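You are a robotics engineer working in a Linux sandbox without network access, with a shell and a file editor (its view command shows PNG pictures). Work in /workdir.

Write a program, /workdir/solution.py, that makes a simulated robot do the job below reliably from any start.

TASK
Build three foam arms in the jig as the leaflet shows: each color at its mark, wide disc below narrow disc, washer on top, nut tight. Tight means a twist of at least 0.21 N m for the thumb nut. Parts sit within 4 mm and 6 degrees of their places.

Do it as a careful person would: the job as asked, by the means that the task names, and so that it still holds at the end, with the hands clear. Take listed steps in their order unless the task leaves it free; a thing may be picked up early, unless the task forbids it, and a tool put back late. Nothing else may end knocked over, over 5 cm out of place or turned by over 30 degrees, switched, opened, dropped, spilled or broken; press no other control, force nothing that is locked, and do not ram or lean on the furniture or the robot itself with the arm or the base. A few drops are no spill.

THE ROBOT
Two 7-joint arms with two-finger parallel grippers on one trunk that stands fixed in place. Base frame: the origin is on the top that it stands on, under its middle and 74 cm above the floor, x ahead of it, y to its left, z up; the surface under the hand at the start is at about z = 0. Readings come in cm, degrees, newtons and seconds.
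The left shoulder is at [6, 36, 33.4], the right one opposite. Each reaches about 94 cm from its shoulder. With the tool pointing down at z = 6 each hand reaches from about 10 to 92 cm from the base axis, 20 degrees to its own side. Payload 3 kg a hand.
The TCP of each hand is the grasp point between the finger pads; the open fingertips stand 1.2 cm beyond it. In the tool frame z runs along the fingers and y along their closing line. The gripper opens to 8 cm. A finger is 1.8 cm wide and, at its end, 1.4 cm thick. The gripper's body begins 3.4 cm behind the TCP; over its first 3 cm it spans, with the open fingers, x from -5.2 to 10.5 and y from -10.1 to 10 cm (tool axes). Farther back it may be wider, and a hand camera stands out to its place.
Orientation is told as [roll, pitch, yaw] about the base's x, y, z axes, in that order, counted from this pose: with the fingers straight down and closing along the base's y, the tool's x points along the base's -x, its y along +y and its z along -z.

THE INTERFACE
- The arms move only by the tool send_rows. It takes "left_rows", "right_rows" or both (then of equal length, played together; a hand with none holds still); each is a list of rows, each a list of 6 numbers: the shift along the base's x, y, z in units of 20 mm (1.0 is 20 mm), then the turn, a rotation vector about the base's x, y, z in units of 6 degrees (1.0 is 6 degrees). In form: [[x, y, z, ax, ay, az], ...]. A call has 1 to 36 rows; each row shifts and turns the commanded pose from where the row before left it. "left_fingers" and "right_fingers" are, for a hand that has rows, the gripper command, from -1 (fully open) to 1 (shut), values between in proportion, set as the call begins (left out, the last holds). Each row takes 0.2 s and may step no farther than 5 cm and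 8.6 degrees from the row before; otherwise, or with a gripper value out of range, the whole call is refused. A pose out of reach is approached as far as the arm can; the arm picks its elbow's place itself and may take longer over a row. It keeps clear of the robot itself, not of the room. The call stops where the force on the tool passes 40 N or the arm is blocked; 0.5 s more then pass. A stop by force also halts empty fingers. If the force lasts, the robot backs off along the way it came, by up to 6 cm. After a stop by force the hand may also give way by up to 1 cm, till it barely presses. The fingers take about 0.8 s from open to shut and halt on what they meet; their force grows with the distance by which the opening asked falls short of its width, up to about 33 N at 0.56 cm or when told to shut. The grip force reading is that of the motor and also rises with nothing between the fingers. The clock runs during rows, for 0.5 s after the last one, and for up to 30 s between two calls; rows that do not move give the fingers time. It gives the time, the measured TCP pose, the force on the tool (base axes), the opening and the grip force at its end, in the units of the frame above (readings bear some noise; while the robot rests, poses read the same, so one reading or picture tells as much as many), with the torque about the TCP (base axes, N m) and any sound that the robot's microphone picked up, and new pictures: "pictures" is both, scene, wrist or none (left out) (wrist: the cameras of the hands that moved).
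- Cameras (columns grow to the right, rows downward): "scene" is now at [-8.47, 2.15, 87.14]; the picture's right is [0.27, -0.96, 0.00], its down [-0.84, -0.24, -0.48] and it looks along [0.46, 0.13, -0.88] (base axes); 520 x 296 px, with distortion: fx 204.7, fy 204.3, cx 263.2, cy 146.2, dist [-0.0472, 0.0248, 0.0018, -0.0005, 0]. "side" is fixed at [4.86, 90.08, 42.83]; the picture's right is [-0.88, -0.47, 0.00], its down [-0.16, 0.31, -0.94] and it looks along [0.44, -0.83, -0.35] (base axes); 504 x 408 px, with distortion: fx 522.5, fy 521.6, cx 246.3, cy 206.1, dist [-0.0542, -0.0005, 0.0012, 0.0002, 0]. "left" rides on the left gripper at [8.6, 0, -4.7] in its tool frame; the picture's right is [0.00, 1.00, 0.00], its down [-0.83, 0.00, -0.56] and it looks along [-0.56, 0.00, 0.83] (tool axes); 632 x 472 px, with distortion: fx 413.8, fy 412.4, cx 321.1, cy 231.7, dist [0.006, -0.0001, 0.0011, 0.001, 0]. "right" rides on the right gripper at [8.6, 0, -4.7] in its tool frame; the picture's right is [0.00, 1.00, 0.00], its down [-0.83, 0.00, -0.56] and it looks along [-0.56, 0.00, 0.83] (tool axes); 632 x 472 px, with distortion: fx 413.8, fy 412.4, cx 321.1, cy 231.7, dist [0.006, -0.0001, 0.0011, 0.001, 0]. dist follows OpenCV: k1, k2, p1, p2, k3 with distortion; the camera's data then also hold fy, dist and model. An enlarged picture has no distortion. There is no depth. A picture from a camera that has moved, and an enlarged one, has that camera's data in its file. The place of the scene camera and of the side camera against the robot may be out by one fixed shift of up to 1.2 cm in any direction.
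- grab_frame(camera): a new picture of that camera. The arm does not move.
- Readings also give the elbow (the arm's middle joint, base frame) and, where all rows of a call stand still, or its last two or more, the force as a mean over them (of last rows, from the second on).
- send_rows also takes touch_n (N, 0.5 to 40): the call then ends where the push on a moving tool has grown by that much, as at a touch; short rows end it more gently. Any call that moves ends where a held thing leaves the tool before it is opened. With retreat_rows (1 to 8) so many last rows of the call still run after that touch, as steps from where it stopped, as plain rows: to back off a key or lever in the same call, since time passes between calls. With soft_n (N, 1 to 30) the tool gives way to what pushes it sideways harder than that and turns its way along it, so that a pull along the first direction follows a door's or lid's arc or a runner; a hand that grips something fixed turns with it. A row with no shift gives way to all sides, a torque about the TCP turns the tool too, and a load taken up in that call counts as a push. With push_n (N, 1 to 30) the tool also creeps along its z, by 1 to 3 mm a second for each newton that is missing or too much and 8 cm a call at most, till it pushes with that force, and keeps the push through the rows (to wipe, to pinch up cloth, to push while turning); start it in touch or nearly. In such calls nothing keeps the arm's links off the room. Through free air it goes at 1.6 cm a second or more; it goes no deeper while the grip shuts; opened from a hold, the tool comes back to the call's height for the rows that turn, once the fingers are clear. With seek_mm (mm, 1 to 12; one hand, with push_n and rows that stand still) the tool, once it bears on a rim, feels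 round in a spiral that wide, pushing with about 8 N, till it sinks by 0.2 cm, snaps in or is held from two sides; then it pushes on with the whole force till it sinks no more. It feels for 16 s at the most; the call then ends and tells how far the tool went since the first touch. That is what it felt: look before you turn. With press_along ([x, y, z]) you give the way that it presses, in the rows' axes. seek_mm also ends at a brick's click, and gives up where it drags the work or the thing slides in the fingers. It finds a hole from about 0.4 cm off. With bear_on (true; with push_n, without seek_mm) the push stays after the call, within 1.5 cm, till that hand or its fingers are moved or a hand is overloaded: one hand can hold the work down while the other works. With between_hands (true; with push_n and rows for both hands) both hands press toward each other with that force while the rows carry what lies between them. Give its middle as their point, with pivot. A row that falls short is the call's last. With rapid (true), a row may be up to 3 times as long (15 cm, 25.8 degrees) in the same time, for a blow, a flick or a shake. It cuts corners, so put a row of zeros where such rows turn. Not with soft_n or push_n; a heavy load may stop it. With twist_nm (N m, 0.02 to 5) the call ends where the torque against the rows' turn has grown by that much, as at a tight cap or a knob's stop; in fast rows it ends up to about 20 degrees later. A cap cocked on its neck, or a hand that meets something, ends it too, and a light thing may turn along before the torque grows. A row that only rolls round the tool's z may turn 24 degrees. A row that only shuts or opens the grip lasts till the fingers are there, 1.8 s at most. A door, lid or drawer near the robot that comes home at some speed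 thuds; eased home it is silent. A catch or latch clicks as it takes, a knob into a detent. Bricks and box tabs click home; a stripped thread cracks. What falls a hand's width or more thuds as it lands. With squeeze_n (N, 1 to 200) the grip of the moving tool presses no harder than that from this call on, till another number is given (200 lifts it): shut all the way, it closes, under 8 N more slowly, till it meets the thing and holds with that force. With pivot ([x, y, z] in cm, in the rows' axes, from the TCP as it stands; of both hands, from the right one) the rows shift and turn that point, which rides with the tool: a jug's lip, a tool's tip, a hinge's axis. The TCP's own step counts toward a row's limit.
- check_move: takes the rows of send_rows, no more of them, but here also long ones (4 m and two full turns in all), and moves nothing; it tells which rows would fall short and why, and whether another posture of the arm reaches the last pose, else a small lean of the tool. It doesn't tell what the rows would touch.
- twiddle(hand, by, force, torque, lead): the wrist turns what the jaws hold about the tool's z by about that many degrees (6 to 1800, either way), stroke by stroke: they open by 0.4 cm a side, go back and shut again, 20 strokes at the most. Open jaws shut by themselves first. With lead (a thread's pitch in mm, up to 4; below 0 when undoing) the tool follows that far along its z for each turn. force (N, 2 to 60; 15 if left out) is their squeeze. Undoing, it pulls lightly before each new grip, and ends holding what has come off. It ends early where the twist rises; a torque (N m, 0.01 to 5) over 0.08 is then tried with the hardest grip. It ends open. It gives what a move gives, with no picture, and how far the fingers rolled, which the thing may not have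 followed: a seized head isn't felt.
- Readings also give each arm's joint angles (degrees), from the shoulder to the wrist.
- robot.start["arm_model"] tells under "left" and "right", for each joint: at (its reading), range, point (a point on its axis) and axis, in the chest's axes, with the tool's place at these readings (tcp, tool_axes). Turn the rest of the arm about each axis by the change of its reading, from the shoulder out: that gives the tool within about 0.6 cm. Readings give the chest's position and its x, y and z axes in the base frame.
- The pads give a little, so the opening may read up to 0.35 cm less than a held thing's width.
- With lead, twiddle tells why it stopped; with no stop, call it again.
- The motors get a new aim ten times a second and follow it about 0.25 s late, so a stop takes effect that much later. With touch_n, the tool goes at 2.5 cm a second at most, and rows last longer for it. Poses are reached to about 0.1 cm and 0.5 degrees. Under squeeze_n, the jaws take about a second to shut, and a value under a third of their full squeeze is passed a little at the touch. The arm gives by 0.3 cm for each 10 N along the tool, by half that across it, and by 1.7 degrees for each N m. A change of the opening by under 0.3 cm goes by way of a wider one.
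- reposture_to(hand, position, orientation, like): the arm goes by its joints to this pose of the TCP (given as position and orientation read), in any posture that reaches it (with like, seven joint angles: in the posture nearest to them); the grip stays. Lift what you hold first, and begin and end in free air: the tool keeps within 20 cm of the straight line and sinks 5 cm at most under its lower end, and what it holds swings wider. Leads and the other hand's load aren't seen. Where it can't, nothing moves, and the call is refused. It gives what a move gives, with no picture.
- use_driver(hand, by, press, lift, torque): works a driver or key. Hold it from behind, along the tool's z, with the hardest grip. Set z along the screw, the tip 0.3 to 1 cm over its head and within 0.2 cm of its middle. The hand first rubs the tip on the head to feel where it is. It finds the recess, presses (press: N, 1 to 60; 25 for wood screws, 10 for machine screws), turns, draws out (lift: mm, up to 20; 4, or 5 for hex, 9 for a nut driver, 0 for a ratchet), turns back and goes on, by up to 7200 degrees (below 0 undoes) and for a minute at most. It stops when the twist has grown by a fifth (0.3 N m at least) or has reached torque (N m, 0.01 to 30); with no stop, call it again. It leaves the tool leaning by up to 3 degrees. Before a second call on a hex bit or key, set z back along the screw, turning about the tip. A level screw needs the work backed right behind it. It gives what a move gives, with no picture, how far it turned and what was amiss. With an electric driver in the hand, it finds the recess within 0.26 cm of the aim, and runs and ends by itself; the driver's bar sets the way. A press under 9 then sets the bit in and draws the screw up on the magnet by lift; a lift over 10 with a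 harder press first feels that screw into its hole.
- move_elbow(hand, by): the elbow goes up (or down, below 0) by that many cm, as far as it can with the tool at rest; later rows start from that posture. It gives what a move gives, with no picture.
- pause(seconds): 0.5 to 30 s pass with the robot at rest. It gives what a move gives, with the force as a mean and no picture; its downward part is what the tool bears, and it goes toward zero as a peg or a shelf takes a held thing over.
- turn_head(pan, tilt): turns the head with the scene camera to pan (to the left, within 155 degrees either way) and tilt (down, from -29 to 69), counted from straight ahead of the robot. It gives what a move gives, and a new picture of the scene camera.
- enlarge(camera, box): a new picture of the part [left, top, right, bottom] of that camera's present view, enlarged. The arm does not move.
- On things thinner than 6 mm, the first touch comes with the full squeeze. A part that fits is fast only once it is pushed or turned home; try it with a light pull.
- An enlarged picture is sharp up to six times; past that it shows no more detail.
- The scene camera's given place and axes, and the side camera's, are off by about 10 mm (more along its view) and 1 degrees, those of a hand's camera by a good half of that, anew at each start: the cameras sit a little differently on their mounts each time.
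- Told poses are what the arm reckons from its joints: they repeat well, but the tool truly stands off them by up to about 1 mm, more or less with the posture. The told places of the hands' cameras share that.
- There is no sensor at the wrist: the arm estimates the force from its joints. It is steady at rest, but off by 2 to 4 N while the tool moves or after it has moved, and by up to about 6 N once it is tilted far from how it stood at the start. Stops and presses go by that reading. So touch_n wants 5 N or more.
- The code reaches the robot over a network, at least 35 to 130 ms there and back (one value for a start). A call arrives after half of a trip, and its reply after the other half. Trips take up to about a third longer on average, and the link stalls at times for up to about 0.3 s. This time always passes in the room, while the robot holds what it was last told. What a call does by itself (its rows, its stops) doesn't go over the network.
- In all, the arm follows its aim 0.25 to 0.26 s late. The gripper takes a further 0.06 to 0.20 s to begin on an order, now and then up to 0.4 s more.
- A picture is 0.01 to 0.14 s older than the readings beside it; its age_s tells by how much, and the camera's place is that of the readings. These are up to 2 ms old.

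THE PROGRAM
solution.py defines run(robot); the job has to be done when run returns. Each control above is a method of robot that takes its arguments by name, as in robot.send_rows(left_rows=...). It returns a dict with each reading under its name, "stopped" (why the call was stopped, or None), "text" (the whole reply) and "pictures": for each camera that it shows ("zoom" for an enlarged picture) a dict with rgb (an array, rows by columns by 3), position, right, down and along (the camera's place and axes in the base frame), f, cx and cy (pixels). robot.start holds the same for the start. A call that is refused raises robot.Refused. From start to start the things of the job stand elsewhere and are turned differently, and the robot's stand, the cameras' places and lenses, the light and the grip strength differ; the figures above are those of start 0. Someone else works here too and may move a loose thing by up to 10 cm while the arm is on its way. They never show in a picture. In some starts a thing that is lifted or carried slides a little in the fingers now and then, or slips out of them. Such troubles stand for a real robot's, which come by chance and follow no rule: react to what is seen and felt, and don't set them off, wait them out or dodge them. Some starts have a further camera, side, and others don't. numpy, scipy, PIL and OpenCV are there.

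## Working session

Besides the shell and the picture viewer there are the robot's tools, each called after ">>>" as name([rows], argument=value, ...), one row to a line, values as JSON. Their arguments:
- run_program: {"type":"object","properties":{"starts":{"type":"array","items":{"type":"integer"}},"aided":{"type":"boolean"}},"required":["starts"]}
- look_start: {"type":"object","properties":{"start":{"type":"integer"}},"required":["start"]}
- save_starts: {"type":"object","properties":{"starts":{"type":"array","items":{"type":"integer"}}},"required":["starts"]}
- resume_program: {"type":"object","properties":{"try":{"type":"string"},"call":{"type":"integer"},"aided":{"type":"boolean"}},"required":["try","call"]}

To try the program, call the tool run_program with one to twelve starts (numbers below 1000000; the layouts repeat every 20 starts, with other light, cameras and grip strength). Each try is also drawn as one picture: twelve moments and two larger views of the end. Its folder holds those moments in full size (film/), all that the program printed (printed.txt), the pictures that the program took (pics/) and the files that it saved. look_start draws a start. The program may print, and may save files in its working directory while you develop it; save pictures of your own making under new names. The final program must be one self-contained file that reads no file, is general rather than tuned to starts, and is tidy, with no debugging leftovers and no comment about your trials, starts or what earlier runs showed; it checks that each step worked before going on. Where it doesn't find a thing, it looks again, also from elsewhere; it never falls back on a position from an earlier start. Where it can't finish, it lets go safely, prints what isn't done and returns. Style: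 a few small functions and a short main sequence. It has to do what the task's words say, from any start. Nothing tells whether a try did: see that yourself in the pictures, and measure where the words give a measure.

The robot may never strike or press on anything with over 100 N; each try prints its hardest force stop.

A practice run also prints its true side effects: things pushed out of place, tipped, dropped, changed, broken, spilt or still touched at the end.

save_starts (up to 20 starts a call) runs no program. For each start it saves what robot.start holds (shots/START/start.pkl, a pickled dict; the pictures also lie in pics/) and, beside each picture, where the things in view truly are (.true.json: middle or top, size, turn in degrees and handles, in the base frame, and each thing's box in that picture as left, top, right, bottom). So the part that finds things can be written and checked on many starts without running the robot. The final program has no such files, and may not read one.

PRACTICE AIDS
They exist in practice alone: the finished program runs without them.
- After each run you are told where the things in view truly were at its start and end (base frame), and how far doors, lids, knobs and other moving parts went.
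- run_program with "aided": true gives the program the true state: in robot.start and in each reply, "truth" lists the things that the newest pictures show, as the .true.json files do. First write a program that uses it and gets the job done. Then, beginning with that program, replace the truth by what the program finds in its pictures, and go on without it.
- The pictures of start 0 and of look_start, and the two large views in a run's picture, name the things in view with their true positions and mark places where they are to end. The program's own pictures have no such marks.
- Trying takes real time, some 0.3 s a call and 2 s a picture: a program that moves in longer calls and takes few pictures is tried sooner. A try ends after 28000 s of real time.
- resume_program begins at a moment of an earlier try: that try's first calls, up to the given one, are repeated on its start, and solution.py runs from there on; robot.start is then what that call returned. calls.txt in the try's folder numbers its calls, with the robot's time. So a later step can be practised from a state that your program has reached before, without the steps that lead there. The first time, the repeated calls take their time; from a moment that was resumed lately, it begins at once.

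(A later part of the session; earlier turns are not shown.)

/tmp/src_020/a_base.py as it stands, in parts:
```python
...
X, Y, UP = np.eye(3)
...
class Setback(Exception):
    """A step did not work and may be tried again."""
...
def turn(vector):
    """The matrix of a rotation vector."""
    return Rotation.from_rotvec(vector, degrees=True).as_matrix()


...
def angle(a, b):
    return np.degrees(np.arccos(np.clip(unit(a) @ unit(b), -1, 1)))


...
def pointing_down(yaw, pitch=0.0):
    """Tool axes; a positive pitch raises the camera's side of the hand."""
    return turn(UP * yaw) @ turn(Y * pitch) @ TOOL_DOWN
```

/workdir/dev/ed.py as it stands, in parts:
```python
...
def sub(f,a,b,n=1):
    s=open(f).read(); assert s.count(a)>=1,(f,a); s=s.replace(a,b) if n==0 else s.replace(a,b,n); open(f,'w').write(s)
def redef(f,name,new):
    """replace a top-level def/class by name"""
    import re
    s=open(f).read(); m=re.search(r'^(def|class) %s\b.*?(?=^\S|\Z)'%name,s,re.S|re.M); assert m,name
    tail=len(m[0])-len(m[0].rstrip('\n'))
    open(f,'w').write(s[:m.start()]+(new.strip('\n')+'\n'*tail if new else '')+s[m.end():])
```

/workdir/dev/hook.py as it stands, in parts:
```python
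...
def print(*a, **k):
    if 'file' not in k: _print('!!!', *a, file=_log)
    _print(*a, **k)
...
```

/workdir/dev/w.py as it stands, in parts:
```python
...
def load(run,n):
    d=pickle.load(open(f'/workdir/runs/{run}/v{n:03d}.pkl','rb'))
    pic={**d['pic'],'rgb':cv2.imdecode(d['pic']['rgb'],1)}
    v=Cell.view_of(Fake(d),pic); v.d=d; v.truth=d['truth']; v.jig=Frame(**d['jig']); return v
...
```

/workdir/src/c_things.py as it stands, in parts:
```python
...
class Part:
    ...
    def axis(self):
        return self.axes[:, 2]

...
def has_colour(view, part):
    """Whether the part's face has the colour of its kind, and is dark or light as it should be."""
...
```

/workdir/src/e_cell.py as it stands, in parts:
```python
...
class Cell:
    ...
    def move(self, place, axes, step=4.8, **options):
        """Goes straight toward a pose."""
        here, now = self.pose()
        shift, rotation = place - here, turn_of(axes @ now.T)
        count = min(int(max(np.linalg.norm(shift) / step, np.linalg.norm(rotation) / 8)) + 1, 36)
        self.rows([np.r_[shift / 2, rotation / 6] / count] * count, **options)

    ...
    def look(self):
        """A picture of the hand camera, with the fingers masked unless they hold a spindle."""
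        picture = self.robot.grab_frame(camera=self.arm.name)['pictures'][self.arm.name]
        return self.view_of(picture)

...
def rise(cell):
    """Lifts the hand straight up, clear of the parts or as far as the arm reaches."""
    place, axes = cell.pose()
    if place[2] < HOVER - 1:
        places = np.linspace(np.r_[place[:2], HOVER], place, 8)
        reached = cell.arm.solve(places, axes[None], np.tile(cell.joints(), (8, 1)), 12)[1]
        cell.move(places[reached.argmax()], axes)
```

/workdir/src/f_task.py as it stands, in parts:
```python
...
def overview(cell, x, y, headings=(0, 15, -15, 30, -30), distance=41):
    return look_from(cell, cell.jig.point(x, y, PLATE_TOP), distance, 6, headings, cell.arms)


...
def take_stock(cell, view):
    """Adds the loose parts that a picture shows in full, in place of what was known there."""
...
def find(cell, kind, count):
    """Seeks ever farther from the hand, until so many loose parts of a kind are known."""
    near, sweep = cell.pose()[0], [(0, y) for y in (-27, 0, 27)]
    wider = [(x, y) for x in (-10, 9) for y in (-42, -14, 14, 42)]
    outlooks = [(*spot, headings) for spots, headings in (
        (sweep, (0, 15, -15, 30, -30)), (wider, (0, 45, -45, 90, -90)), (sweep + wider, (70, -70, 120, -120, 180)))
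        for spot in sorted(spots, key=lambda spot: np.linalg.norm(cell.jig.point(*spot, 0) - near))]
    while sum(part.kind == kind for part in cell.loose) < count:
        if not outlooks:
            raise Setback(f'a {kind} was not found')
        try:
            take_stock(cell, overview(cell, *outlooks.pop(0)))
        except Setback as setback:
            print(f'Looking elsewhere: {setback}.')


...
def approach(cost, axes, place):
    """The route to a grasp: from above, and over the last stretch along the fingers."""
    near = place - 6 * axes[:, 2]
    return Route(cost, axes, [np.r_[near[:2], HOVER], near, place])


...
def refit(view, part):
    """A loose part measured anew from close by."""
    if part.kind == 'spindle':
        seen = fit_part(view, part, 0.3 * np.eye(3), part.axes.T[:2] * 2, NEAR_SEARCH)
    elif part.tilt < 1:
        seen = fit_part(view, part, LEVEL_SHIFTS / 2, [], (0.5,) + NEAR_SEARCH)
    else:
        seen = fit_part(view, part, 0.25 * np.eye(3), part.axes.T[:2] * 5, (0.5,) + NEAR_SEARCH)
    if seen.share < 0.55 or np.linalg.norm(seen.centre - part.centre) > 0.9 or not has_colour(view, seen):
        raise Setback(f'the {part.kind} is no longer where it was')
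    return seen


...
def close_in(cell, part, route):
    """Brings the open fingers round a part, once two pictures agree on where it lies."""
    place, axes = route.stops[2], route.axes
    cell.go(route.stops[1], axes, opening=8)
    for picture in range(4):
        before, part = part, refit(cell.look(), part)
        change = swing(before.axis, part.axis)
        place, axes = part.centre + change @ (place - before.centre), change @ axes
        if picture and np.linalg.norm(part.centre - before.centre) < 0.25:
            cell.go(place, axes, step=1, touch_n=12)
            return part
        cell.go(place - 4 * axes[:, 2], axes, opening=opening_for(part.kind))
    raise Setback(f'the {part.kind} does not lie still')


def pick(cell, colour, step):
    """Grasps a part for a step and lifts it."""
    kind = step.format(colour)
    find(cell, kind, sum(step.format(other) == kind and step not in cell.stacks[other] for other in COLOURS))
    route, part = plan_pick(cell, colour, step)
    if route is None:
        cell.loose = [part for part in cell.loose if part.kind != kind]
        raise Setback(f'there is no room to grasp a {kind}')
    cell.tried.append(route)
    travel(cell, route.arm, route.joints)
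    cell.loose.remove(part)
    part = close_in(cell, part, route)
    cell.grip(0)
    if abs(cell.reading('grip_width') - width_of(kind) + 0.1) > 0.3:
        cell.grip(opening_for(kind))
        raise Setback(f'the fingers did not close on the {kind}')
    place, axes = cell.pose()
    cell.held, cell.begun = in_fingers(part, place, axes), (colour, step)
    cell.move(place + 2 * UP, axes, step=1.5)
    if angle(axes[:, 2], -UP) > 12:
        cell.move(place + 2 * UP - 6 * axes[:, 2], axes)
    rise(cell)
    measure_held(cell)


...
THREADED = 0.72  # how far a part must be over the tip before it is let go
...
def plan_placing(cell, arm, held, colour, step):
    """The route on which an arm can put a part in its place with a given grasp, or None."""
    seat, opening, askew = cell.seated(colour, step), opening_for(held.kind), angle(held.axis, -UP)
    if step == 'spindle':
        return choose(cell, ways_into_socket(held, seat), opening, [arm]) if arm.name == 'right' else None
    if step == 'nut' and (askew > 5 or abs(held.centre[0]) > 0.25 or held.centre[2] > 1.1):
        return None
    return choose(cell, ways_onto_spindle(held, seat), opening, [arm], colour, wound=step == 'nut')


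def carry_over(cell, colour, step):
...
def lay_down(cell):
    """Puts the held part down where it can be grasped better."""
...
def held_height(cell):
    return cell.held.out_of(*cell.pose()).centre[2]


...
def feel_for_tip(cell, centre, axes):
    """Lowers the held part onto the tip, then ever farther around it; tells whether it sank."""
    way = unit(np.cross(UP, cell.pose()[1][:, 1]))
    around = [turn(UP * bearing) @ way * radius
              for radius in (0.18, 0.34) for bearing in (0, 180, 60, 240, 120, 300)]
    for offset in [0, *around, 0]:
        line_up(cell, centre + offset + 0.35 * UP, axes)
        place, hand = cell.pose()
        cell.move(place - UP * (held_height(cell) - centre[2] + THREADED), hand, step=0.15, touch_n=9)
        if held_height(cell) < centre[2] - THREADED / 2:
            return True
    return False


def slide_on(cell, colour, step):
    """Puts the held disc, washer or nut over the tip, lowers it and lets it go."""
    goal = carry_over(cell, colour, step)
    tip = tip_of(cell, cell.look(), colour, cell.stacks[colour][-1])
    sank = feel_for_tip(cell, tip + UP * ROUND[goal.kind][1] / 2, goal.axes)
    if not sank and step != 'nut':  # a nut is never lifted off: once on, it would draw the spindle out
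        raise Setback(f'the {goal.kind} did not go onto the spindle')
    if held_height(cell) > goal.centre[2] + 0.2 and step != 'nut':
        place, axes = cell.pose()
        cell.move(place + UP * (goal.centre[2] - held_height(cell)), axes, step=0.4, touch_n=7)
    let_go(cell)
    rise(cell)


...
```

```bash
cd /workdir && cat dev/ed.py dev/hook.py dev/build.sh dev/lg.sh dev/mockall.sh; ls dev; ls runs; cat dev/n26.py
```

```text
A,B,C,D,Ee,F=['/workdir/src/'+x for x in('a_base.py','b_vision.py','c_things.py','d_arm.py','e_cell.py','f_task.py')]
def sub(f,a,b,n=1):
    s=open(f).read(); assert s.count(a)>=1,(f,a); s=s.replace(a,b) if n==0 else s.replace(a,b,n); open(f,'w').write(s)
def redef(f,name,new):
    """replace a top-level def/class by name"""
    import re
    s=open(f).read(); m=re.search(r'^(def|class) %s\b.*?(?=^\S|\Z)'%name,s,re.S|re.M); assert m,name
    tail=len(m[0])-len(m[0].rstrip('\n'))
    open(f,'w').write(s[:m.start()]+(new.strip('\n')+'\n'*tail if new else '')+s[m.end():])


# ================= dev hook
import pickle as _pk, time as _tm, traceback as _tb
np.set_printoptions(precision=2, suppress=True, linewidth=220)
_log = open('log.txt', 'w', buffering=1)
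_G = {'n': 0, 'truth': [], 'cell': None, 'calls': 0, 'pic': 0}
def L(*a): print('%6.1f' % (_G['cell'].now['clock'] if _G['cell'] else 0), *a, file=_log)
def _kind(n): return 'spindle' if 'spindle' in n else n.replace('foam ', '').replace('thick ', '').replace('thumb ', '')
def _err(p):
    T = [t for t in _G['truth'] if _kind(t['name']) == p.kind]
    if not T: return ''
    t = min(T, key=lambda t: np.linalg.norm(p.centre - t['centre']))
    return 'ERR %s truetilt %s' % (p.centre - t['centre'], t['tilt'])
def P(p): return 'None' if p is None else '%s %s tilt %.1f sh %.2f %s' % (p.kind, p.centre, p.tilt, p.share, _err(p))
class _R:
    def __init__(s, r): s.r = r; s.start = r.start; s.Refused = r.Refused
    def __getattr__(s, name):
        def f(**k):
            _G['calls'] += 1
            try: o = getattr(s.r, name)(**k)
            except s.r.Refused as e: L('REFUSED', name, {a: np.round(b, 1) if isinstance(b, list) else b for a, b in k.items() if 'rows' not in a}); raise
            if o.get('truth'): _G['truth'] = o['truth']
            if name not in ('grab_frame', 'enlarge'):
                c = _G['cell']; h = c.arm.name
                extra = [l for l in o['text'].split('\n') if not l.startswith(('left_', 'right_', 'clock', 'chest', 'head pan')) and 'joints allow' not in l]
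                opt = {a: (round(b, 2) if isinstance(b, float) else b) for a, b in k.items() if a.split('_')[-1] not in ('rows', 'position', 'orientation', 'like', 'hand', 'along')}
                print('%6.1f    #%d' % (o['clock'], _G['calls']), name[:6], h[0], len(k.get(h + '_rows', [])), opt, o[h + '_position'], 'q', np.round(o[h + '_joint angles']).astype(int), 'F', o[h + '_contact_force'], 'Mz', o[h + '_moment'][2], 'w', o[h + '_grip_width'], *extra, file=_log)
                if 'like' in k and abs(np.array(k['like']) - o[h + '_joint angles'])[[1, 3, 5]].max() > 5: L('!! posture differs', np.round(k['like']))
            return o
        return f
_view_of = Cell.view_of
def _vo(self, picture):
    v = _view_of(self, picture); _G['pic'] += 1; v.n = _G['pic']; _G['view'] = v
    _pk.dump(dict(pic={**picture, 'rgb': cv2.imencode('.png', picture['rgb'])[1]}, mount=self.arm.mount, cast=self.arm.cast, pose=self.pose(), width=self.reading('grip_width'), hand=self.arm.name, held=self.held and vars(self.held), jig=vars(self.arm.jig or self.jig), truth=_G['truth'], call=_G['calls']), open('v%03d.pkl' % v.n, 'wb'))
    return v
Cell.view_of = _vo
_fits = []
def _wrap(name, show):
    f = globals()[name]
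    def g(*a, **k):
        t = _tm.process_time()
        try: o = f(*a, **k)
        except Setback: L(name, 'raised; last view', _G['pic']); raise
        L(name, show(o, *a), 'cpu %.1f' % (_tm.process_time() - t)); return o
    globals()[name] = g
def _rec(tag, view, *parts):
    _fits.append((tag, view.n, [p and vars(p) for p in parts])); _pk.dump(_fits, open('fits.pkl', 'wb')); return 'v%d' % view.n
_wrap('identify', lambda o, v, jig, kind, point, *a: '%s %s %s -> %s' % (_rec('identify', v, o), kind, point, P(o)))
_wrap('refit', lambda o, v, p: '%s %s moved %s' % (_rec('refit', v, o, p), P(o), o.centre - p.centre))
_wrap('sight_stack', lambda o, c, v, col, step: '%s %s off %s' % (_rec('stack', v, o), P(o), o.centre - c.seated(col, step).centre))
_across = Cell.look_across
def _la(self, point, radius):
    reply = self.robot.enlarge(camera='left', box=self.outlook.area(point, radius)); picture = reply['pictures']['zoom']
    v = View(picture, self.outlook.mount, self.outlook.cast); _G['pic'] += 1; v.n = _G['pic']; _G['view'] = v
    _pk.dump(dict(pic={**picture, 'rgb': cv2.imencode('.png', picture['rgb'])[1]}, mount=self.outlook.mount, cast=self.outlook.cast, pose=self.pose(), width=8, hand='watch', held=vars(self.held or Part('nut', UP, np.eye(3))), jig=vars(self.arm.jig or self.jig), truth=_G['truth'], call=_G['calls']), open('v%03d.pkl' % v.n, 'wb'))
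    return v
Cell.look_across = _la
_wrap('calibrate_outlook', lambda o, c: 'v%d %s' % (_G['pic'], c.outlook.mount - c.arms[1].mount))
_wrap('watch_spindle', lambda o, c: '%s %s intool %s %s %s' % (_rec('watch', _G['view'], c.held.out_of(*c.pose())), P(c.held.out_of(*c.pose())), c.held.centre, c.held.axis, c.held.axes[1, :2]))
_wrap('measure_held', lambda o, c: '%s %s intool %s %s' % (_rec('held', _G['view'], c.held.out_of(*c.pose())), P(c.held.out_of(*c.pose())), c.held.centre, c.held.axis))
_wrap('calibrate', lambda o, c, arm: '%s %s %.2f mount %s cast %s %s' % (arm.name, arm.jig.origin, arm.jig.yaw, arm.mount, arm.cast, c.marks))
_wrap('survey', lambda o, c: '%s %s' % (c.leaflet, sorted(p.kind for p in c.loose)))
_put_on = put_on
def put_on(cell, colour, step):
    L('=====', colour, step, 'call', _G['calls'])
    state = {k: v for k, v in vars(cell).items() if k not in ('robot', 'now', 'tried')}
    try: _pk.dump(_plain(state), open('state%04d.pkl' % _G['calls'], 'wb'))
    except Exception as e: L('no state', e)
    return _put_on(cell, colour, step)
def _plain(x):
    if isinstance(x, (Part, Frame, Arm, View)): return (type(x).__name__, _plain(vars(x)))
    if isinstance(x, dict): return {k: _plain(v) for k, v in x.items()}
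    if isinstance(x, list): return [_plain(v) for v in x]
    return x
_init = Cell.__init__
def _ci(self, robot): _init(self, robot); _G['cell'] = self
Cell.__init__ = _ci
_print = print
def print(*a, **k):
    if 'file' not in k: _print('!!!', *a, file=_log)
    _print(*a, **k)
_run = run
def run(robot):
    try: _run(_R(robot))
    except Exception: print(_tb.format_exc())
    L('END cpu %.0f calls %d' % (_tm.process_time(), _G['calls']))
#!/bin/bash
# build.sh [hook files] : solution.py = src/* (+ dev hooks)
cd /workdir; cat src/[a-f]_*.py "$@" > solution.py
#!/bin/bash
# lg.sh run t0 t1 [grep-v pattern]: compact log between two clock times
awk -v a=$2 -v b=$3 '{t=($1=="!!!")?$3:$1} t+0>=a && t+0<=b' /workdir/runs/$1/log.txt | sed -e "s/np.float64//g; s/'squeeze_n': 200, //; s/'//g; s/send_r/r/; s/ cpu [0-9.]*//; s/  */ /g; s/left_fingers/f/; s/right_fingers/f/; s/the commanded pose.*//; s/measure_held/held/; s/truetilt/tt/; s/ {}//" | grep -vE "${4:-zzzz}" | if [ -z "$Q" ]; then sed -E 's/ q \[[^]]*\]//'; else cat; fi | cut -c1-${W:-175}
export OMP_NUM_THREADS=1 OPENBLAS_NUM_THREADS=1; cd /workdir
python3 -u dev/mock.py $1 > /tmp/m1.txt 2>&1 &
python3 -u dev/mock.py $2 > /tmp/m2.txt 2>&1; wait
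grep -v "released nut" /tmp/m1.txt /tmp/m2.txt -h | cut -c1-130 | tr "\n" " " | sed "s/== /\n/g; s/  */ /g" | cut -c1-260 | head -${3:-70}
base.py
build.sh
c1.py
data.py
e1.py
e2.py
e3.py
e4.py
e5.py
e6.py
e7.py
e8.py
e9.py
ed.py
ex.py
h_sp.py
hook.py
k2.py
kin.py
lg.sh
mk.sh
mock.py
mockall.sh
mont.py
n1.py
n10.py
n11.py
n12.py
n13.py
n14.py
n15.py
n16.py
n17.py
n18.py
n19.py
n2.py
n20.py
n21.py
n22.py
n23.py
n24.py
n25.py
n26.py
n27.py
n28.py
n29.py
n3.py
n30.py
n31.py
n32.py
n33.py
n34.py
n4.py
n5.py
n6.py
n7.py
n8.py
n9.py
pk.py
st.py
t1.py
t10.py
t2.py
t3.py
t4.py
t5.py
t6.py
t7.py
t8.py
t9.py
v.py
w.py
002_start1
003_start0
004_start0
005_start0
006_start0
007_start0
008_start0
009_start0
010_start0
010_start20
011_start0
012_start0
013_start0
014_start0
014_start10
014_start12
014_start13
014_start16
014_start17
014_start19
014_start2
014_start3
014_start5
014_start6
014_start8
015_start0
015_start10
015_start17
015_start8
016_start0
016_start10
016_start17
016_start2
016_start4
016_start8
017_start0
017_start10
017_start12
017_start16
017_start17
017_start2
017_start3
017_start4
017_start7
017_start8
018_start12
018_start15
018_start9
019_start21
019_start22
019_start23
019_start24
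019_start25
019_start26
019_start29
019_start30
019_start32
019_start36
019_start37
019_start39
020_start40
020_start42
020_start44
020_start45
020_start47
020_start48
020_start50
020_start52
020_start53
020_start54
020_start57
020_start59
"""map of where a dropped part can be grasped"""
import sys
sys.argv,args=sys.argv[:1],sys.argv[1:]
exec(open('/workdir/dev/mock.py').read().split("if __name__")[0])
n,step=int(args[0]),args[1]
m=Mock(n); patch(m); cell=Cell(m); cell.jig=m.jig; cell.leaflet=m.leaf; cell.marks=dict(green=9.,blue=0.,pink=-9.)
cell.slots=[p for p in m.parts if p.kind=='spindle']
names=list(STEPS); k=names.index(step)
for c in COLOURS: cell.stacks[c]=names[:k]
kind=step.format('green')
for x in eval(args[2]):
    line=''
    for y in eval(args[3]):
        r,h=ROUND[kind]
        lev=next(top for top,hx,hy in FLOORS if abs(x+1)<hx and abs(y)<hy)
        if abs(x)<1.45+r and min(abs(y-s) for s in SOCKETS)<1.45+r: line+='   #'; continue
        cell.loose=[Part(kind,m.jig.point(x,y,lev+h/2),np.eye(3),1.)]
        route,_=plan_pick(cell,'green',step)
        line+='   .' if route is None else '%4.0f'%route.cost
    print('%5.1f'%x,line,flush=True)
```

```bash
cd /workdir && cat dev/pk.py; OMP_NUM_THREADS=1 python3 dev/pk.py 020 | cut -c1-200 | head -40; cat dev/mock.py | head -150
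```

```text
import re,sys,glob
for run in sorted(glob.glob('runs/%s_start*'%sys.argv[1])):
    out=[];cur=None;z=None
    for l in open(run+'/log.txt'):
        if '=====' in l:
            w=l.split(); cur=[w[2][0]+w[3][:2],[]]; out.append(cur)
        m=re.search(r'#\d+ send_r (\w) (\d+) (\{.*?\}) \[(.*?)\] q.*F \[(.*?)\]',l)
        if m and cur:
            p=[float(a) for a in m[4].split(',')]; F=[float(a) for a in m[5].split(',')]
            if "'touch_n': 9" in m[3] and p[2]>15: cur[1].append('%d/%d%s'%(round((z-p[2])*100),F[2]-F0,'s'*('stopped' in l))); cur[0]=cur[0][:3]+m[1]
            z=p[2]; F0=F[2]
    print(run[9:],' '.join('%s:%s'%(a,','.join(b[:5])+('..%d'%len(b) if len(b)>5 else '')) for a,b in out if b)[:330])
start40 gwil:103/0 bwil:105/0 pwil:104/0 gnar:112/0 bnar:100/0 pnar:100/2 gwar:115/1 bwal:106/0
start42 gwir:98/0 bwil:105/0 pwil:102/1 gnar:96/0 bnar:95/0 pnal:102/0 gwal:114/0 bwal:112/0 pwar:103/0 gnul:90/4 bnul:89/1 pnul:83/5
start44 gwir:114/0 bwir:103/0 pwir:107/0 gnar:120/0 bnar:110/0 pnal:99/3 gwal:104/0 bwal:110/0 pwal:92/1 gnur:80/3 bnul:96/3 pnul:99/1
start45 gwil:23/1s,30/2s,30/0s,25/1s,36/1s..14 gwil:28/0s,35/3s,39/0s,33/1s,31/0s..14 gwil:24/0s,33/0s,27/1s,28/1s,31/0s..14 gwil:31/0s,26/0s,27/1s,29/2s,32/1s..14 gwil:27/1s,30/1s,33/0s,25/1s,27/2s..
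start47 gwil:110/-1 bwil:103/0 pwil:118/0 gnal:103/-1 bnal:96/0 pnal:103/0 gwal:100/0 bwal:118/0 pwal:114/1 gnul:97/1 bnur:89/2 pnur:92/4
start48 gwil:110/1 bwil:103/0 pwil:101/0 gnar:107/1 bnar:119/0 pnal:106/1 gwal:93/1 bwal:102/0 pwal:100/0 gnul:88/5 bnul:91/3 pnur:92/4
start50 gwil:100/-1 bwil:94/2 pwil:84/-1 gnar:117/0 bnar:113/0 pnal:106/0 gwal:113/0 bwal:106/1 pwal:113/-1 gnul:25/1s,33/0s,99/1 bnul:96/4 pnul:24/0s,93/2
start52 gwir:101/0 bwir:104/0 pwir:93/0 gnar:88/0 bnar:109/0 pnal:111/1 gwal:108/0 bwal:89/0 pwal:104/1 gnul:89/4 bnul:83/3 pnul:92/6
start53 gwil:114/0 bwil:93/0 pwil:116/0 gnal:115/0 bnal:103/0 pnal:97/0 gwal:96/0 bwal:99/1 pwal:42/0s,46/0s,107/1 gnur:103/2 bnur:102/3 pnur:82/3
start54 gwil:97/2 bwil:102/0 pwil:107/1 gnal:104/-1 bnal:121/0 pnal:103/0 gwal:110/-1 bwal:105/1 pwal:107/0 gnul:90/0 bnul:91/2 pnur:90/5
start57 gwil:110/1 bwil:114/1 pwil:109/1 gnar:114/0 bnar:104/-1 pnar:116/0 gwar:103/-1 bwal:98/1 pwal:71/7 pwal:96/3 gnur:68/4 bnur:87/5 pnur:75/7
start59 gwil:108/1 bwil:94/1 pwil:99/0 gnal:103/0 bnar:111/0 pnal:110/0 gwal:117/0 bwal:94/0 pwal:112/0 gnur:91/2 bnur:92/3 pnur:96/3
"""kinematic mock + truth vision, to debug planner and logic"""
import sys,glob,json,pickle,time,copy,os
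import numpy as np
os.chdir('/workdir')
exec(''.join(open(f).read() for f in sorted(glob.glob('/workdir/src/[a-f]_*.py'))))
np.set_printoptions(precision=1,suppress=True,linewidth=220)
def kind_of(n): return 'spindle' if 'spindle' in n else n.replace('foam ','').replace('thick ','').replace('thumb ','')
def truth(s):
    seen={}
    for f in glob.glob(f'shots/{s}/pics/*.true.json'):
        for t in json.load(open(f))['things']: seen[(t['name'],tuple(t['centre']))]=t
    T=list(seen.values()); sp=[t for t in T if 'spindle' in t['name']]
    jx=max(t['centre'][0] for t in sp)-2; jy=sp[0]['centre'][1]-25
    parts=[]
    for t in T:
        c=np.array(t['centre'],float)
        if 'leaflet' in t['name']: leaf=Frame(np.array([c[0]-9.6,c[1],0]),0); continue
        k=kind_of(t['name'])
        if k=='spindle': ax=lying_axes(-Y)
        else:
            d=c[:2]-[jx,jy]; e=abs(d)-[17,35]; out=np.zeros(3); i=np.argmin(abs(e)); out[i]=np.sign(d[i])
            ax=turn(np.cross(UP,out)*t['tilt'])
        parts.append(Part(k,c,ax,1.0))
    return Frame(np.array([jx+1,jy,0.]),0),leaf,parts
class Mock:
    class Refused(Exception): pass
    def __init__(s,n,verbose=False):
        s.start=pickle.load(open(f'shots/{n}/start.pkl','rb')); s.jig,s.leaf,s.parts=truth(n)
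        s.arms={h:Arm(s.start,h) for h in('left','right')}
        s.q={h:s.arms[h].rest.copy() for h in s.arms}; s.w={h:8. for h in s.arms}; s.held={h:None for h in s.arms}
        s.t=0; s.verbose=verbose; s.cpu=time.process_time(); s.cpus=[]; s.log=[]; s.calls=0
    def pose(s,h):
        p,R=s.arms[h].chain(s.q[h][None])[:2]; return p[0],R[0]
    def enter(s):
        d=time.process_time()-s.cpu; s.t+=d+.1; s.cpus.append(d); s.calls+=1
    def reply(s,text=''):
        r={'stopped':None,'text':text,'clock':s.t,'pictures':{}}
        for h in s.arms:
            p,R=s.pose(h); r[h+'_position']=p.tolist(); r[h+'_orientation']=Rotation.from_matrix(R@TOOL_DOWN).as_euler('xyz',degrees=True).tolist()
            r[h+'_grip_width']=s.w[h]; r[h+'_joint angles']=s.q[h].tolist(); r[h+'_contact_force']=[0,0,0]; r[h+'_moment']=[0,0,0]
            if s.held[h]:
                part,rel=s.held[h]; n=rel.out_of(p,R); part.centre,part.axes=n.centre,n.axes
        s.cpu=time.process_time(); return r
    def reposture_to(s,hand,position,orientation,like):
        s.enter(); d=abs(s.q[hand]-like).max(); s.t+=1.2+d/45; s.q[hand]=np.array(like)
        if s.verbose: print(f'{s.t:6.1f} repost',hand,np.array(position),np.array(like).round())
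        return s.reply()
    def step_to(s,h,p,R):
        q,ok=s.arms[h].solve(p[None],R[None],s.q[h][None],12); s.q[h]=q[0]
        if not ok[0]: print('   !! row not reached',h,p,q[0])
    def send_rows(s,**k):
        s.enter(); h='left' if 'left_rows' in k else 'right'; rows=np.array(k[h+'_rows']); assert 1<=len(rows)<=36
        p,R=s.pose(h)
        if h+'_fingers' in k:
            w=(1-k[h+'_fingers'])*4; assert -1<=k[h+'_fingers']<=1; s.t+=.6
            if w>s.w[h]+.05 and s.held[h]:
                part=s.held[h][0]; s.held[h]=None
                if np.linalg.norm((part.centre-s.jig.origin)[0])<1 and part.centre[2]>9:
                    st=[x for x in STEPS if x.split(' {} ')[0]==part.kind.split()[0]][0]
                    if s.verbose or part.tilt>2: print('   released',part.kind,part.centre,'tilt %.0f'%part.tilt)
                    part.centre=np.r_[part.centre[:2],part.centre[2] if st=='nut' else STEPS[st]]; part.axes=np.eye(3)
                else:
                    print('   laid down',part.kind,part.centre,'tilt %.0f'%part.tilt)
                    if part.kind!='spindle': part.axes=np.eye(3); part.centre[2]=1.2+ROUND[part.kind][1]/2
            if w<.5:
                near=min(s.parts,key=lambda x:np.linalg.norm(x.centre-p))
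                if np.linalg.norm(near.centre-p)<1.7: s.held[h]=near,near.into(p,R); w=width_of(near.kind)-.07
            s.w[h]=w
        for r in rows:
            roll_only=np.linalg.norm(r[:3])<1e-6 and np.linalg.norm(np.cross(unit(r[3:]),R[:,2]))<.02
            assert np.linalg.norm(r[:3])*2<=5 and np.linalg.norm(r[3:])*6<=(24 if roll_only else 8.6),r
            p=p+r[:3]*2; R=turn(r[3:]*6)@R
            if abs(r).max()>0: s.step_to(h,p,R)
        if 'push_n' in k and s.held[h]:
            part=s.held[h][0]; floor={'spindle':10,'nut':18.1,'washer':16.3}.get(part.kind,14.65)
            s.step_to(h,p-UP*np.clip(part.centre[2]-floor,0,1.3),R)
        s.t+=.2*len(rows)+.5
        if s.verbose>1: print(f'{s.t:6.1f} rows',h,len(rows),p,s.q[h].round(),{a:b for a,b in k.items() if 'rows' not in a})
        return s.reply()
    def twiddle(s,hand,**k):
        s.enter(); s.t+=12; s.w[hand]=3.6
        if s.held[hand]: s.held[hand][0].centre[2]=17.4
        s.held[hand]=None; return s.reply('stopped: the twist at the wrist rose to the torque asked for')
    def picture(s,h):
        p,R=s.pose(h); c=s.start['pictures'][h]; p0,R0=pose_in(s.start,h); M=R@R0.T
        return {**c,'position':p+M@(c['position']-p0),**{k:M@c[k] for k in('right','down','along')}}
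    def grab_frame(s,camera): s.enter(); s.cpu=time.process_time(); return {'pictures':{camera:s.picture(camera)}}
    def enlarge(s,camera,box): s.enter(); s.cpu=time.process_time(); return {'pictures':{'zoom':s.picture(camera)}}
def patch(m):
    g=globals()
    g['spot_jig']=lambda v:m.jig
    g['fit_jig']=lambda *a:(m.jig,np.zeros(6),1)
    g['fit_mount']=lambda *a:(m.jig,np.zeros(6))
    g['colour_cast']=lambda *a:np.zeros(2)
    g['read_marks']=lambda *a:dict(green=9.,blue=0.,pink=-9.)
    g['fit_leaflet']=lambda *a:m.leaf
    g['has_colour']=lambda *a:True
    def near(kind,c):
        p=min((p for p in m.parts if p.kind==kind),key=lambda p:np.linalg.norm(p.centre-c)); return copy.deepcopy(p)
    def fit_part(view,part,*a):
        p=near(part.kind,part.centre)
        if np.linalg.norm(p.centre-part.centre)>1.5: return Part(part.kind,part.centre,part.axes,0.1)
        return Part(p.kind,p.centre,swing(part.axis,p.axis*np.sign(p.axis@part.axis))@part.axes,1.)
    g['fit_part']=fit_part
    g['sightings']=lambda view,free,*a:[(p.kind,p.centre,None) for p in m.parts if p.centre[2]<6 and view.shows(view.project(p.centre))]
    g['identify']=lambda view,jig,kind,point,*a:near(kind,point)
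if __name__=='__main__':
    verbose=int(os.environ.get('V',0))
    for n in map(int,sys.argv[1:]):
        m=Mock(n,verbose); patch(m); print('== start',n,m.jig.origin,len(m.parts))
        if len(m.parts)<15: print('   (only',len(m.parts),'parts known)')
        run(m); c=np.array(m.cpus); print('   time %.0f calls %d cpu %.0f max %.1f'%(m.t,m.calls,c.sum(),c.max()))
```

```bash
cd /workdir && cat > /tmp/e.py <<'EOF'
import sys; sys.path.insert(0,'/workdir/dev')
from ed import *
sub(F,"""        if held_height(cell) < centre[2] - THREADED / 2:
            return True""","""        if held_height(cell) < centre[2] - THREADED * (0.5 if cell.held.kind == 'nut' else 0.7):
            return True""")
sub(F,"""draw the spindle out
        raise Setback""","""draw the spindle out
        rise(cell)
        lay_down(cell)
        raise Setback""")
sub(F,"""    if step == 'nut' and (askew > 5 or abs(held.centre[0]) > 0.25 or held.centre[2] > 1.1):
        return None
""","""    if step == 'nut' and (askew > 5 or abs(held.centre[0]) > 0.25 or held.centre[2] > 1.1):
        return None
    if step == 'washer' and held.centre[2] > 1.3:  # hardly held
        return None
""")
sub(F,"""        before, part = part, refit(cell.look(), part)
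""","""        view = cell.look()
        before, part = part, refit(view, part)
        if part is None:
            take_stock(cell, view)
            raise Setback(f'the {before.kind} is no longer where it was')
""")
sub(F,'''    """A loose part measured anew from close by."""''','''    """A loose part measured anew from close by, or None if it is not there."""''')
sub(F,"""    if seen.share < 0.55 or np.linalg.norm(seen.centre - part.centre) > 0.9 or not has_colour(view, seen):
        raise Setback(f'the {part.kind} is no longer where it was')
    return seen
""","""    is_there = seen.share > 0.55 and np.linalg.norm(seen.centre - part.centre) < 0.9
    return seen if is_there and has_colour(view, seen) else None
""")
EOF
python3 /tmp/e.py; bash dev/lg.sh 020_start40 480 760 "#" | cut -c1-170 | head -60
```

```text
!!! At 480 s: the washer is no longer where it was.
 482.2 ===== pink washer call 422
 482.2 sight_stack v192 washer [36.03 1.06 16.34] tilt 0.0 sh 0.22 off [0.05 0. 0. ]
 487.9 sight_stack v193 washer [35.91 1.06 16.34] tilt 0.0 sh 0.22 off [-0.07 0.01 0. ]
 490.0 sight_stack v194 washer [36.01 1.02 16.34] tilt 0.0 sh 0.27 off [ 0.03 -0.04 0. ]
 493.5 sight_stack v195 washer [35.8 1.36 16.34] tilt 0.0 sh 0.41 off [-0.18 0.3 0. ]
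 495.3 identify v197 washer [43.37 8.71 2.4 ] -> washer [42.99 9.06 1.3 ] tilt 15.7 sh 0.91 
 495.3 identify v198 washer [19.37 33.31 2.4 ] -> None
 495.3 identify v199 nut [26.17 22.11 2.4 ] -> nut [26.11 22.23 1.9 ] tilt 0.0 sh 0.96 
 495.3 identify v200 nut [22.57 -0.29 2.4 ] -> nut [22.41 -0.3 1.9 ] tilt 0.0 sh 0.98 
 495.3 identify v201 nut [27.37 4.31 2.4 ] -> nut [27.28 4.22 1.9 ] tilt 0.0 sh 0.98 
 495.3 identify v202 nut [38.77 2.11 2.4 ] -> None
 495.3 identify v203 nut [33.37 -2.49 2.4 ] -> None
 495.3 identify v204 nut [31.77 22.71 2.4 ] -> None
 495.3 identify v205 nut [23.57 29.71 2.4 ] -> None
 495.3 identify v206 nut [37.77 29.91 2.4 ] -> None
!!! At 495 s: there is no room to grasp a washer.
 500.5 ===== pink washer call 442
 500.5 sight_stack v207 washer [35.92 1.11 16.34] tilt 0.0 sh 0.33 off [-0.06 0.05 0. ]
 502.1 sight_stack v208 washer [35.98 1.03 16.34] tilt 0.0 sh 0.24 off [ 0. -0.03 0. ]
 504.1 sight_stack v209 washer [35.84 0.75 16.34] tilt 0.0 sh 0.40 off [-0.14 -0.3 0. ]
 507.6 sight_stack v210 washer [35.79 1.36 16.34] tilt 0.0 sh 0.43 off [-0.19 0.3 0. ]
 509.5 identify v212 washer [43.28 8.64 2.4 ] -> washer [42.97 9.09 1.72] tilt 30.0 sh 0.91 
 509.5 identify v213 nut [26.28 22.24 2.4 ] -> nut [26.1 22.27 1.9 ] tilt 0.0 sh 0.96 
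 509.5 identify v214 nut [22.48 -0.16 2.4 ] -> nut [22.4 -0.27 1.9 ] tilt 0.0 sh 0.98 
 509.5 identify v215 nut [27.28 4.24 2.4 ] -> nut [27.27 4.25 1.9 ] tilt 0.0 sh 0.98 
 509.5 identify v216 nut [33.28 -2.56 2.4 ] -> None
 509.5 identify v217 nut [31.68 22.64 2.4 ] -> None
 509.5 identify v218 nut [37.88 29.84 2.4 ] -> None
 509.5 identify v219 nut [23.68 29.84 2.4 ] -> None
 519.2 refit raised; last view 220
!!! At 519 s: the washer is no longer where it was.
 521.4 ===== pink washer call 464
 521.4 sight_stack v221 washer [36.02 1.09 16.34] tilt 0.0 sh 0.24 off [0.04 0.03 0. ]
 527.1 sight_stack v222 washer [35.91 1.1 16.34] tilt 0.0 sh 0.28 off [-0.07 0.04 0. ]
 529.2 sight_stack v223 washer [35.87 0.8 16.34] tilt 0.0 sh 0.34 off [-0.11 -0.26 0. ]
 532.6 sight_stack v224 washer [35.8 1.36 16.34] tilt 0.0 sh 0.40 off [-0.18 0.31 0. ]
 534.5 identify v226 washer [43.33 8.77 2.4 ] -> washer [42.99 9.1 1.75] tilt 31.4 sh 0.93 
 534.5 identify v227 washer [19.33 33.37 2.4 ] -> None
 534.5 identify v228 nut [26.33 22.17 2.4 ] -> nut [26.1 22.26 1.9 ] tilt 0.0 sh 0.96 
 534.5 identify v229 nut [22.53 -0.23 2.4 ] -> nut [22.41 -0.28 1.9 ] tilt 0.0 sh 0.98 
 534.5 identify v230 nut [27.33 4.17 2.4 ] -> nut [27.28 4.24 1.9 ] tilt 0.0 sh 0.97 
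 534.5 identify v231 nut [33.13 -2.63 2.4 ] -> None
 534.5 identify v232 nut [31.73 22.57 2.4 ] -> None
 534.5 identify v233 nut [37.73 29.97 2.4 ] -> None
 534.5 identify v234 nut [23.73 29.77 2.4 ] -> None
 544.9 refit raised; last view 235
!!! At 545 s: the washer is no longer where it was.
 547.2 ===== pink washer call 487
 547.2 sight_stack v236 washer [36.26 1.13 16.34] tilt 0.0 sh 0.32 off [0.28 0.07 0. ]
 552.8 sight_stack v237 washer [35.62 1.01 16.34] tilt 0.0 sh 0.39 off [-0.36 -0.05 0. ]
 554.8 sight_stack v238 washer [35.93 0.96 16.34] tilt 0.0 sh 0.27 off [-0.05 -0.09 0. ]
 558.3 sight_stack v239 washer [35.78 1.36 16.34] tilt 0.0 sh 0.40 off [-0.2 0.3 0. ]
 560.1 identify v241 washer [43.27 8.72 2.4 ] -> washer [42.97 9.11 1.76] tilt 31.4 sh 0.93 
 560.1 identify v242 nut [26.27 22.12 2.4 ] -> nut [26.08 22.26 1.9 ] tilt 0.0 sh 0.96 
 560.1 identify v243 nut [22.47 -0.28 2.4 ] -> nut [22.39 -0.28 1.9 ] tilt 0.0 sh 0.98 
 560.1 identify v244 nut [27.27 4.32 2.4 ] -> nut [27.27 4.25 1.9 ] tilt 0.0 sh 0.97 
 560.1 identify v245 nut [33.27 -2.48 2.4 ] -> None
 560.1 identify v246 nut [31.67 22.72 2.4 ] -> None
 560.1 identify v247 nut [37.87 29.92 2.4 ] -> None
```

```bash
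cd /workdir && export OMP_NUM_THREADS=1; time python3 -u dev/n26.py 0 washer "[8,7,6,5,4,3.2,0,-3.2,-4,-5,-6,-7]" "[-13.5,-9,-4.5,0,4.5,9,13.5]"
```

```text
  8.0    4   8   7   9   7   9   7
  7.0    6   8   9  10   9  10   7
  6.0    7  11  10   .  10   .   8
  5.0    8   .  12   .  11   .   9
  4.0    8   .   .   .   .   .  10
  3.2   10   .  13   .   .   .  12
  0.0    .   #   .   #   .   #   .
 -3.2    .   .   .   .   .   .   .
 -4.0   11   .   .   .   .   .   .
 -5.0    9   .  14   .  11   .   .
 -6.0    8   .   .   .   .   .  12
 -7.0    6   8   7   9   8  10   9
real	1m8.475s
user	1m3.137s
sys	0m4.044s
```

```bash
cd /workdir && cat > /tmp/e.py <<'EOF'
import sys; sys.path.insert(0,'/workdir/dev')
from ed import *
redef(F,'round_grasps','''
def round_grasps(part):
    """Across the rim, as nearly along the part's axis and as squarely as there is room for."""
    ideal = {'washer': 1.0, 'nut': 0.75}.get(part.kind, 0.7)
    holds = [(depth, aside, 6 * (depth - ideal) + 2 * abs(aside))
             for depth in {ideal, ideal + 0.15, 1.15} for aside in (0, -0.4, 0.4)]
    holds += [(depth, aside, 12) for depth in (0.6, 0.9, 1.15) for aside in (-0.75, 0.75)]
    upright = part.axis * np.copysign(1, part.axis[2])
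    frame = turn(UP * np.degrees(np.arctan2(upright[1], upright[0]))) @ turn(Y * part.tilt)
    for yaw, lean in itertools.product(range(0, 360, 15), range(-80, 81, 10)):
        axes = frame @ pointing_down(yaw, lean)
        slant = angle(axes[:, 2], -UP)
        for depth, aside, cost in holds if slant < 65 and abs(axes[2, 1]) < 0.2 else ():
            cost += abs(lean) / 6 + slant / 25 + 8 * (slant > 55)
            cost += 10 * (part.kind == 'nut' and (lean != 0 or aside != 0 or depth > 1))
            yield approach(cost, axes, part.centre - axes @ [aside, 0, depth])
''')
EOF
python3 /tmp/e.py; export OMP_NUM_THREADS=1; (python3 -u dev/n26.py 0 washer "[6,5,4,3.2,0,-3.2,-4,-5,-6]" "[-13.5,-9,-4.5,0,4.5,9,13.5]" > /tmp/o1 &  python3 -u dev/n26.py 0 nut "[7,6,5,4,3.2,0,-3.2,-4,-5,-6,-7]" "[-13.5,-9,-4.5,0,4.5,9,13.5]" > /tmp/o2; wait); cat /tmp/o1; echo; cat /tmp/o2
```

```text
  6.0    7  11  10  21  10   .   8
  5.0    8   .  12   .  12   .   8
  4.0    9   .   .   .   .   .  10
  3.2   10   .  13   .   .   .  12
  0.0    .   #   .   #   .   #   .
 -3.2    .   .   .   .   .   .   .
 -4.0   11   .   .   .   .   .   .
 -5.0    9   .  14  26  11  26  24
 -6.0    8  21  19  21  20   .  12

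  7.0    8  57  57  58  57  58  55
  6.0   54  60  58  70  59  62  56
  5.0   57   .  60   .  60   .  57
  4.0   57   .  62   .  63   .  59
  3.2   58   .  62   .  64   .  60
  0.0    .   #   .   #   .   #   .
 -3.2    .   .   .   .   .   .   .
 -4.0   61   .  66   .  72   .   .
 -5.0   57  70  63  73  60  76  72
 -6.0   55  69  67  64  63   .  60
 -7.0    8  56  55  57  55  59  57
```

```bash
cd /workdir && cat > /tmp/e.py <<'EOF'
import sys; sys.path.insert(0,'/workdir/dev')
from ed import *
sub(F,"""    cell.move(place + 2 * UP, axes, step=1.5)
    if angle(axes[:, 2], -UP) > 12:
        cell.move(place + 2 * UP - 6 * axes[:, 2], axes)
""","""    place = place + UP * (2 if kind == 'spindle' else 0.8)
    cell.move(place, axes, step=1.5)
    if angle(axes[:, 2], -UP) > 12:
        cell.move(place - 6 * axes[:, 2], axes)
""")
sub(F,"""        try:
            take_stock(cell, overview(cell, *outlooks.pop(0)))
""","""        x, y, headings = outlooks.pop(0)
        try:
            take_stock(cell, overview(cell, *cell.random.normal((x, y), 2.5), headings))
""")
EOF
python3 /tmp/e.py; time bash dev/mockall.sh "0 2 4 10" "12 17 19 5"; cat dev/h_sp.py | head -30; grep -n "twidd" runs/020_start42/log.txt | cut -c1-330; python3 - <<'EOF'
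import pickle,glob
f=sorted(glob.glob('/workdir/runs/019_start21/v*.pkl'))[-1]
d=pickle.load(open(f,'rb'))
for t in d['truth']:
    if 'nut' in t['name']: print(t)
EOF
```

```text
start 0 [36. 10. 0.] 15 time 736 calls 495 cpu 37 max 4.8 
start 2 [31. 0. 0.] 15 laid down spindle [32. 25. 3.7] tilt 90 At 162 s: the spindle lay badly in the fingers. laid down nut [ 35. -23. 2.] tilt 0 At 610 s: the nut lay badly in the fingers. laid down nut [ 39. -23. 2.1] tilt 0 At 758 s: the nut lay badly in t
start 4 [31. 0. 0.] 15 laid down spindle [32. 25. 3.7] tilt 90 At 163 s: the spindle lay badly in the fingers. laid down nut [ 39. -23. 2.] tilt 0 At 714 s: the nut lay badly in the fingers. time 826 calls 581 cpu 43 max 7.3 
start 10 [31. 0. 0.] 15 laid down spindle [32. 25. 3.7] tilt 90 At 163 s: the spindle lay badly in the fingers. time 789 calls 558 cpu 35 max 7.0 
start 12 [36. -5. 0.] 15 time 698 calls 491 cpu 36 max 6.4 
start 17 [36. 15. 0.] 15 time 764 calls 510 cpu 40 max 5.7 
start 19 [36. 5. 0.] 15 time 722 calls 500 cpu 21 max 3.5 
start 5 [36. 5. 0.] 15 time 720 calls 500 cpu 22 max 3.7 

# ---- experiment: spindles only, with roll test pictures
_put_on2 = put_on
def put_on(cell, colour, step):
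    if step != 'spindle': raise SystemError('spindles done')
    return _put_on2(cell, colour, step)
_line_up = line_up
_done = set()
def line_up(cell, centre, axes):
    key = cell.begun
    if key not in _done and key[0] != 'blue':
        _done.add(key)
        base = cell.held
        for r in (8, -15):
            try:
                cell.go(*holding_at(base, centre + 1.2 * UP, turn(UP * r) @ axes))
                p = base.out_of(*cell.pose()); v = cell.look_across(p.centre, 8.5); _rec('roll', v, p); L('roll picture', r, v.n)
            except Setback as e: L('roll test', e)
    _line_up(cell, centre, axes)
499: 628.7    #498 twiddl l 0 {'by': 150, 'force': 33, 'torque': 0.33, 'lead': 1.25} [31.02, 9.01, 18.31] q [ 57 -16 -11 161  -5  35 -63] F [-0.4, 0.2, 0.0] Mz 0.03 w 4.21 fingers rolled: 2.0 strokes: 2 stopped: the twist at the wrist rose to the torque asked for
599: 791.5    #592 twiddl l 0 {'by': 150, 'force': 33, 'torque': 0.33, 'lead': 1.25} [31.01, -0.05, 18.15] q [ 36  -4  19 149   3  35 -76] F [-0.6, 0.2, 0.9] Mz 0.0 w 4.18 fingers rolled: 150.0 strokes: 3
602: 807.8    #595 twiddl l 0 {'by': 150, 'force': 33, 'torque': 0.33, 'lead': 1.25} [31.0, -0.07, 18.28] q [ 35  -4  21 148   2  35 -49] F [-1.1, 0.8, -0.7] Mz -0.07 w 4.18 fingers rolled: 28.0 strokes: 2 stopped: the twist at the wrist rose to the torque asked for
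721: 979.0    #702 twiddl l 0 {'by': 150, 'force': 33, 'torque': 0.33, 'lead': 1.25} [31.02, -9.04, 18.26] q [ 35   8  26 134  -6  39 -73] F [-0.9, 0.4, -0.1] Mz -0.06 w 4.26 fingers rolled: 11.0 strokes: 2 stopped: the twist at the wrist rose to the torque asked for
{'name': 'thumb nut', 'centre': [36.0, -4.0, 17.4], 'size': [2.8, 2.8, 1.4], 'yaw': 4.0, 'tilt': 0, 'foot_top_z': [16.7, 18.1]}
{'name': 'thumb nut', 'centre': [36.0, 5.0, 17.4], 'size': [2.8, 2.8, 1.4], 'yaw': -40.0, 'tilt': 0, 'foot_top_z': [16.7, 18.1]}
{'name': 'thumb nut', 'centre': [36.0, 14.0, 17.4], 'size': [2.8, 2.8, 1.4], 'yaw': 140.0, 'tilt': 0, 'foot_top_z': [16.7, 18.1]}
real	3m11.717s
user	5m24.946s
sys	0m0.613s
```

```bash
cd /workdir && grep -H "slipped out" runs/0{15,16,17,18,19,20}_start*/log.txt | sed 's/runs\///; s/\/log.txt:!!!//' ; grep -H "lay badly" runs/0{19,20}_start*/log.txt | sed 's/runs\///; s/\/log.txt:!!!//' | awk '{print $6}' | sort | uniq -c
```

```text
015_start17 At 112 s: the spindle slipped out of the fingers.
015_start17 At 137 s: the spindle slipped out of the fingers.
016_start4 At 340 s: the narrow blue disc slipped out of the fingers.
019_start26 At 208 s: the wide green disc slipped out of the fingers.
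019_start29 At 376 s: the washer slipped out of the fingers.
019_start36 At 758 s: the nut slipped out of the fingers.
019_start39 At 477 s: the washer slipped out of the fingers.
020_start40 At 402 s: the washer slipped out of the fingers.
020_start47 At 369 s: the washer slipped out of the fingers.
020_start52 At 337 s: the washer slipped out of the fingers.
      6 nut
      3 spindlegrep: runs/018_start*/log.txt: No such file or directory
```

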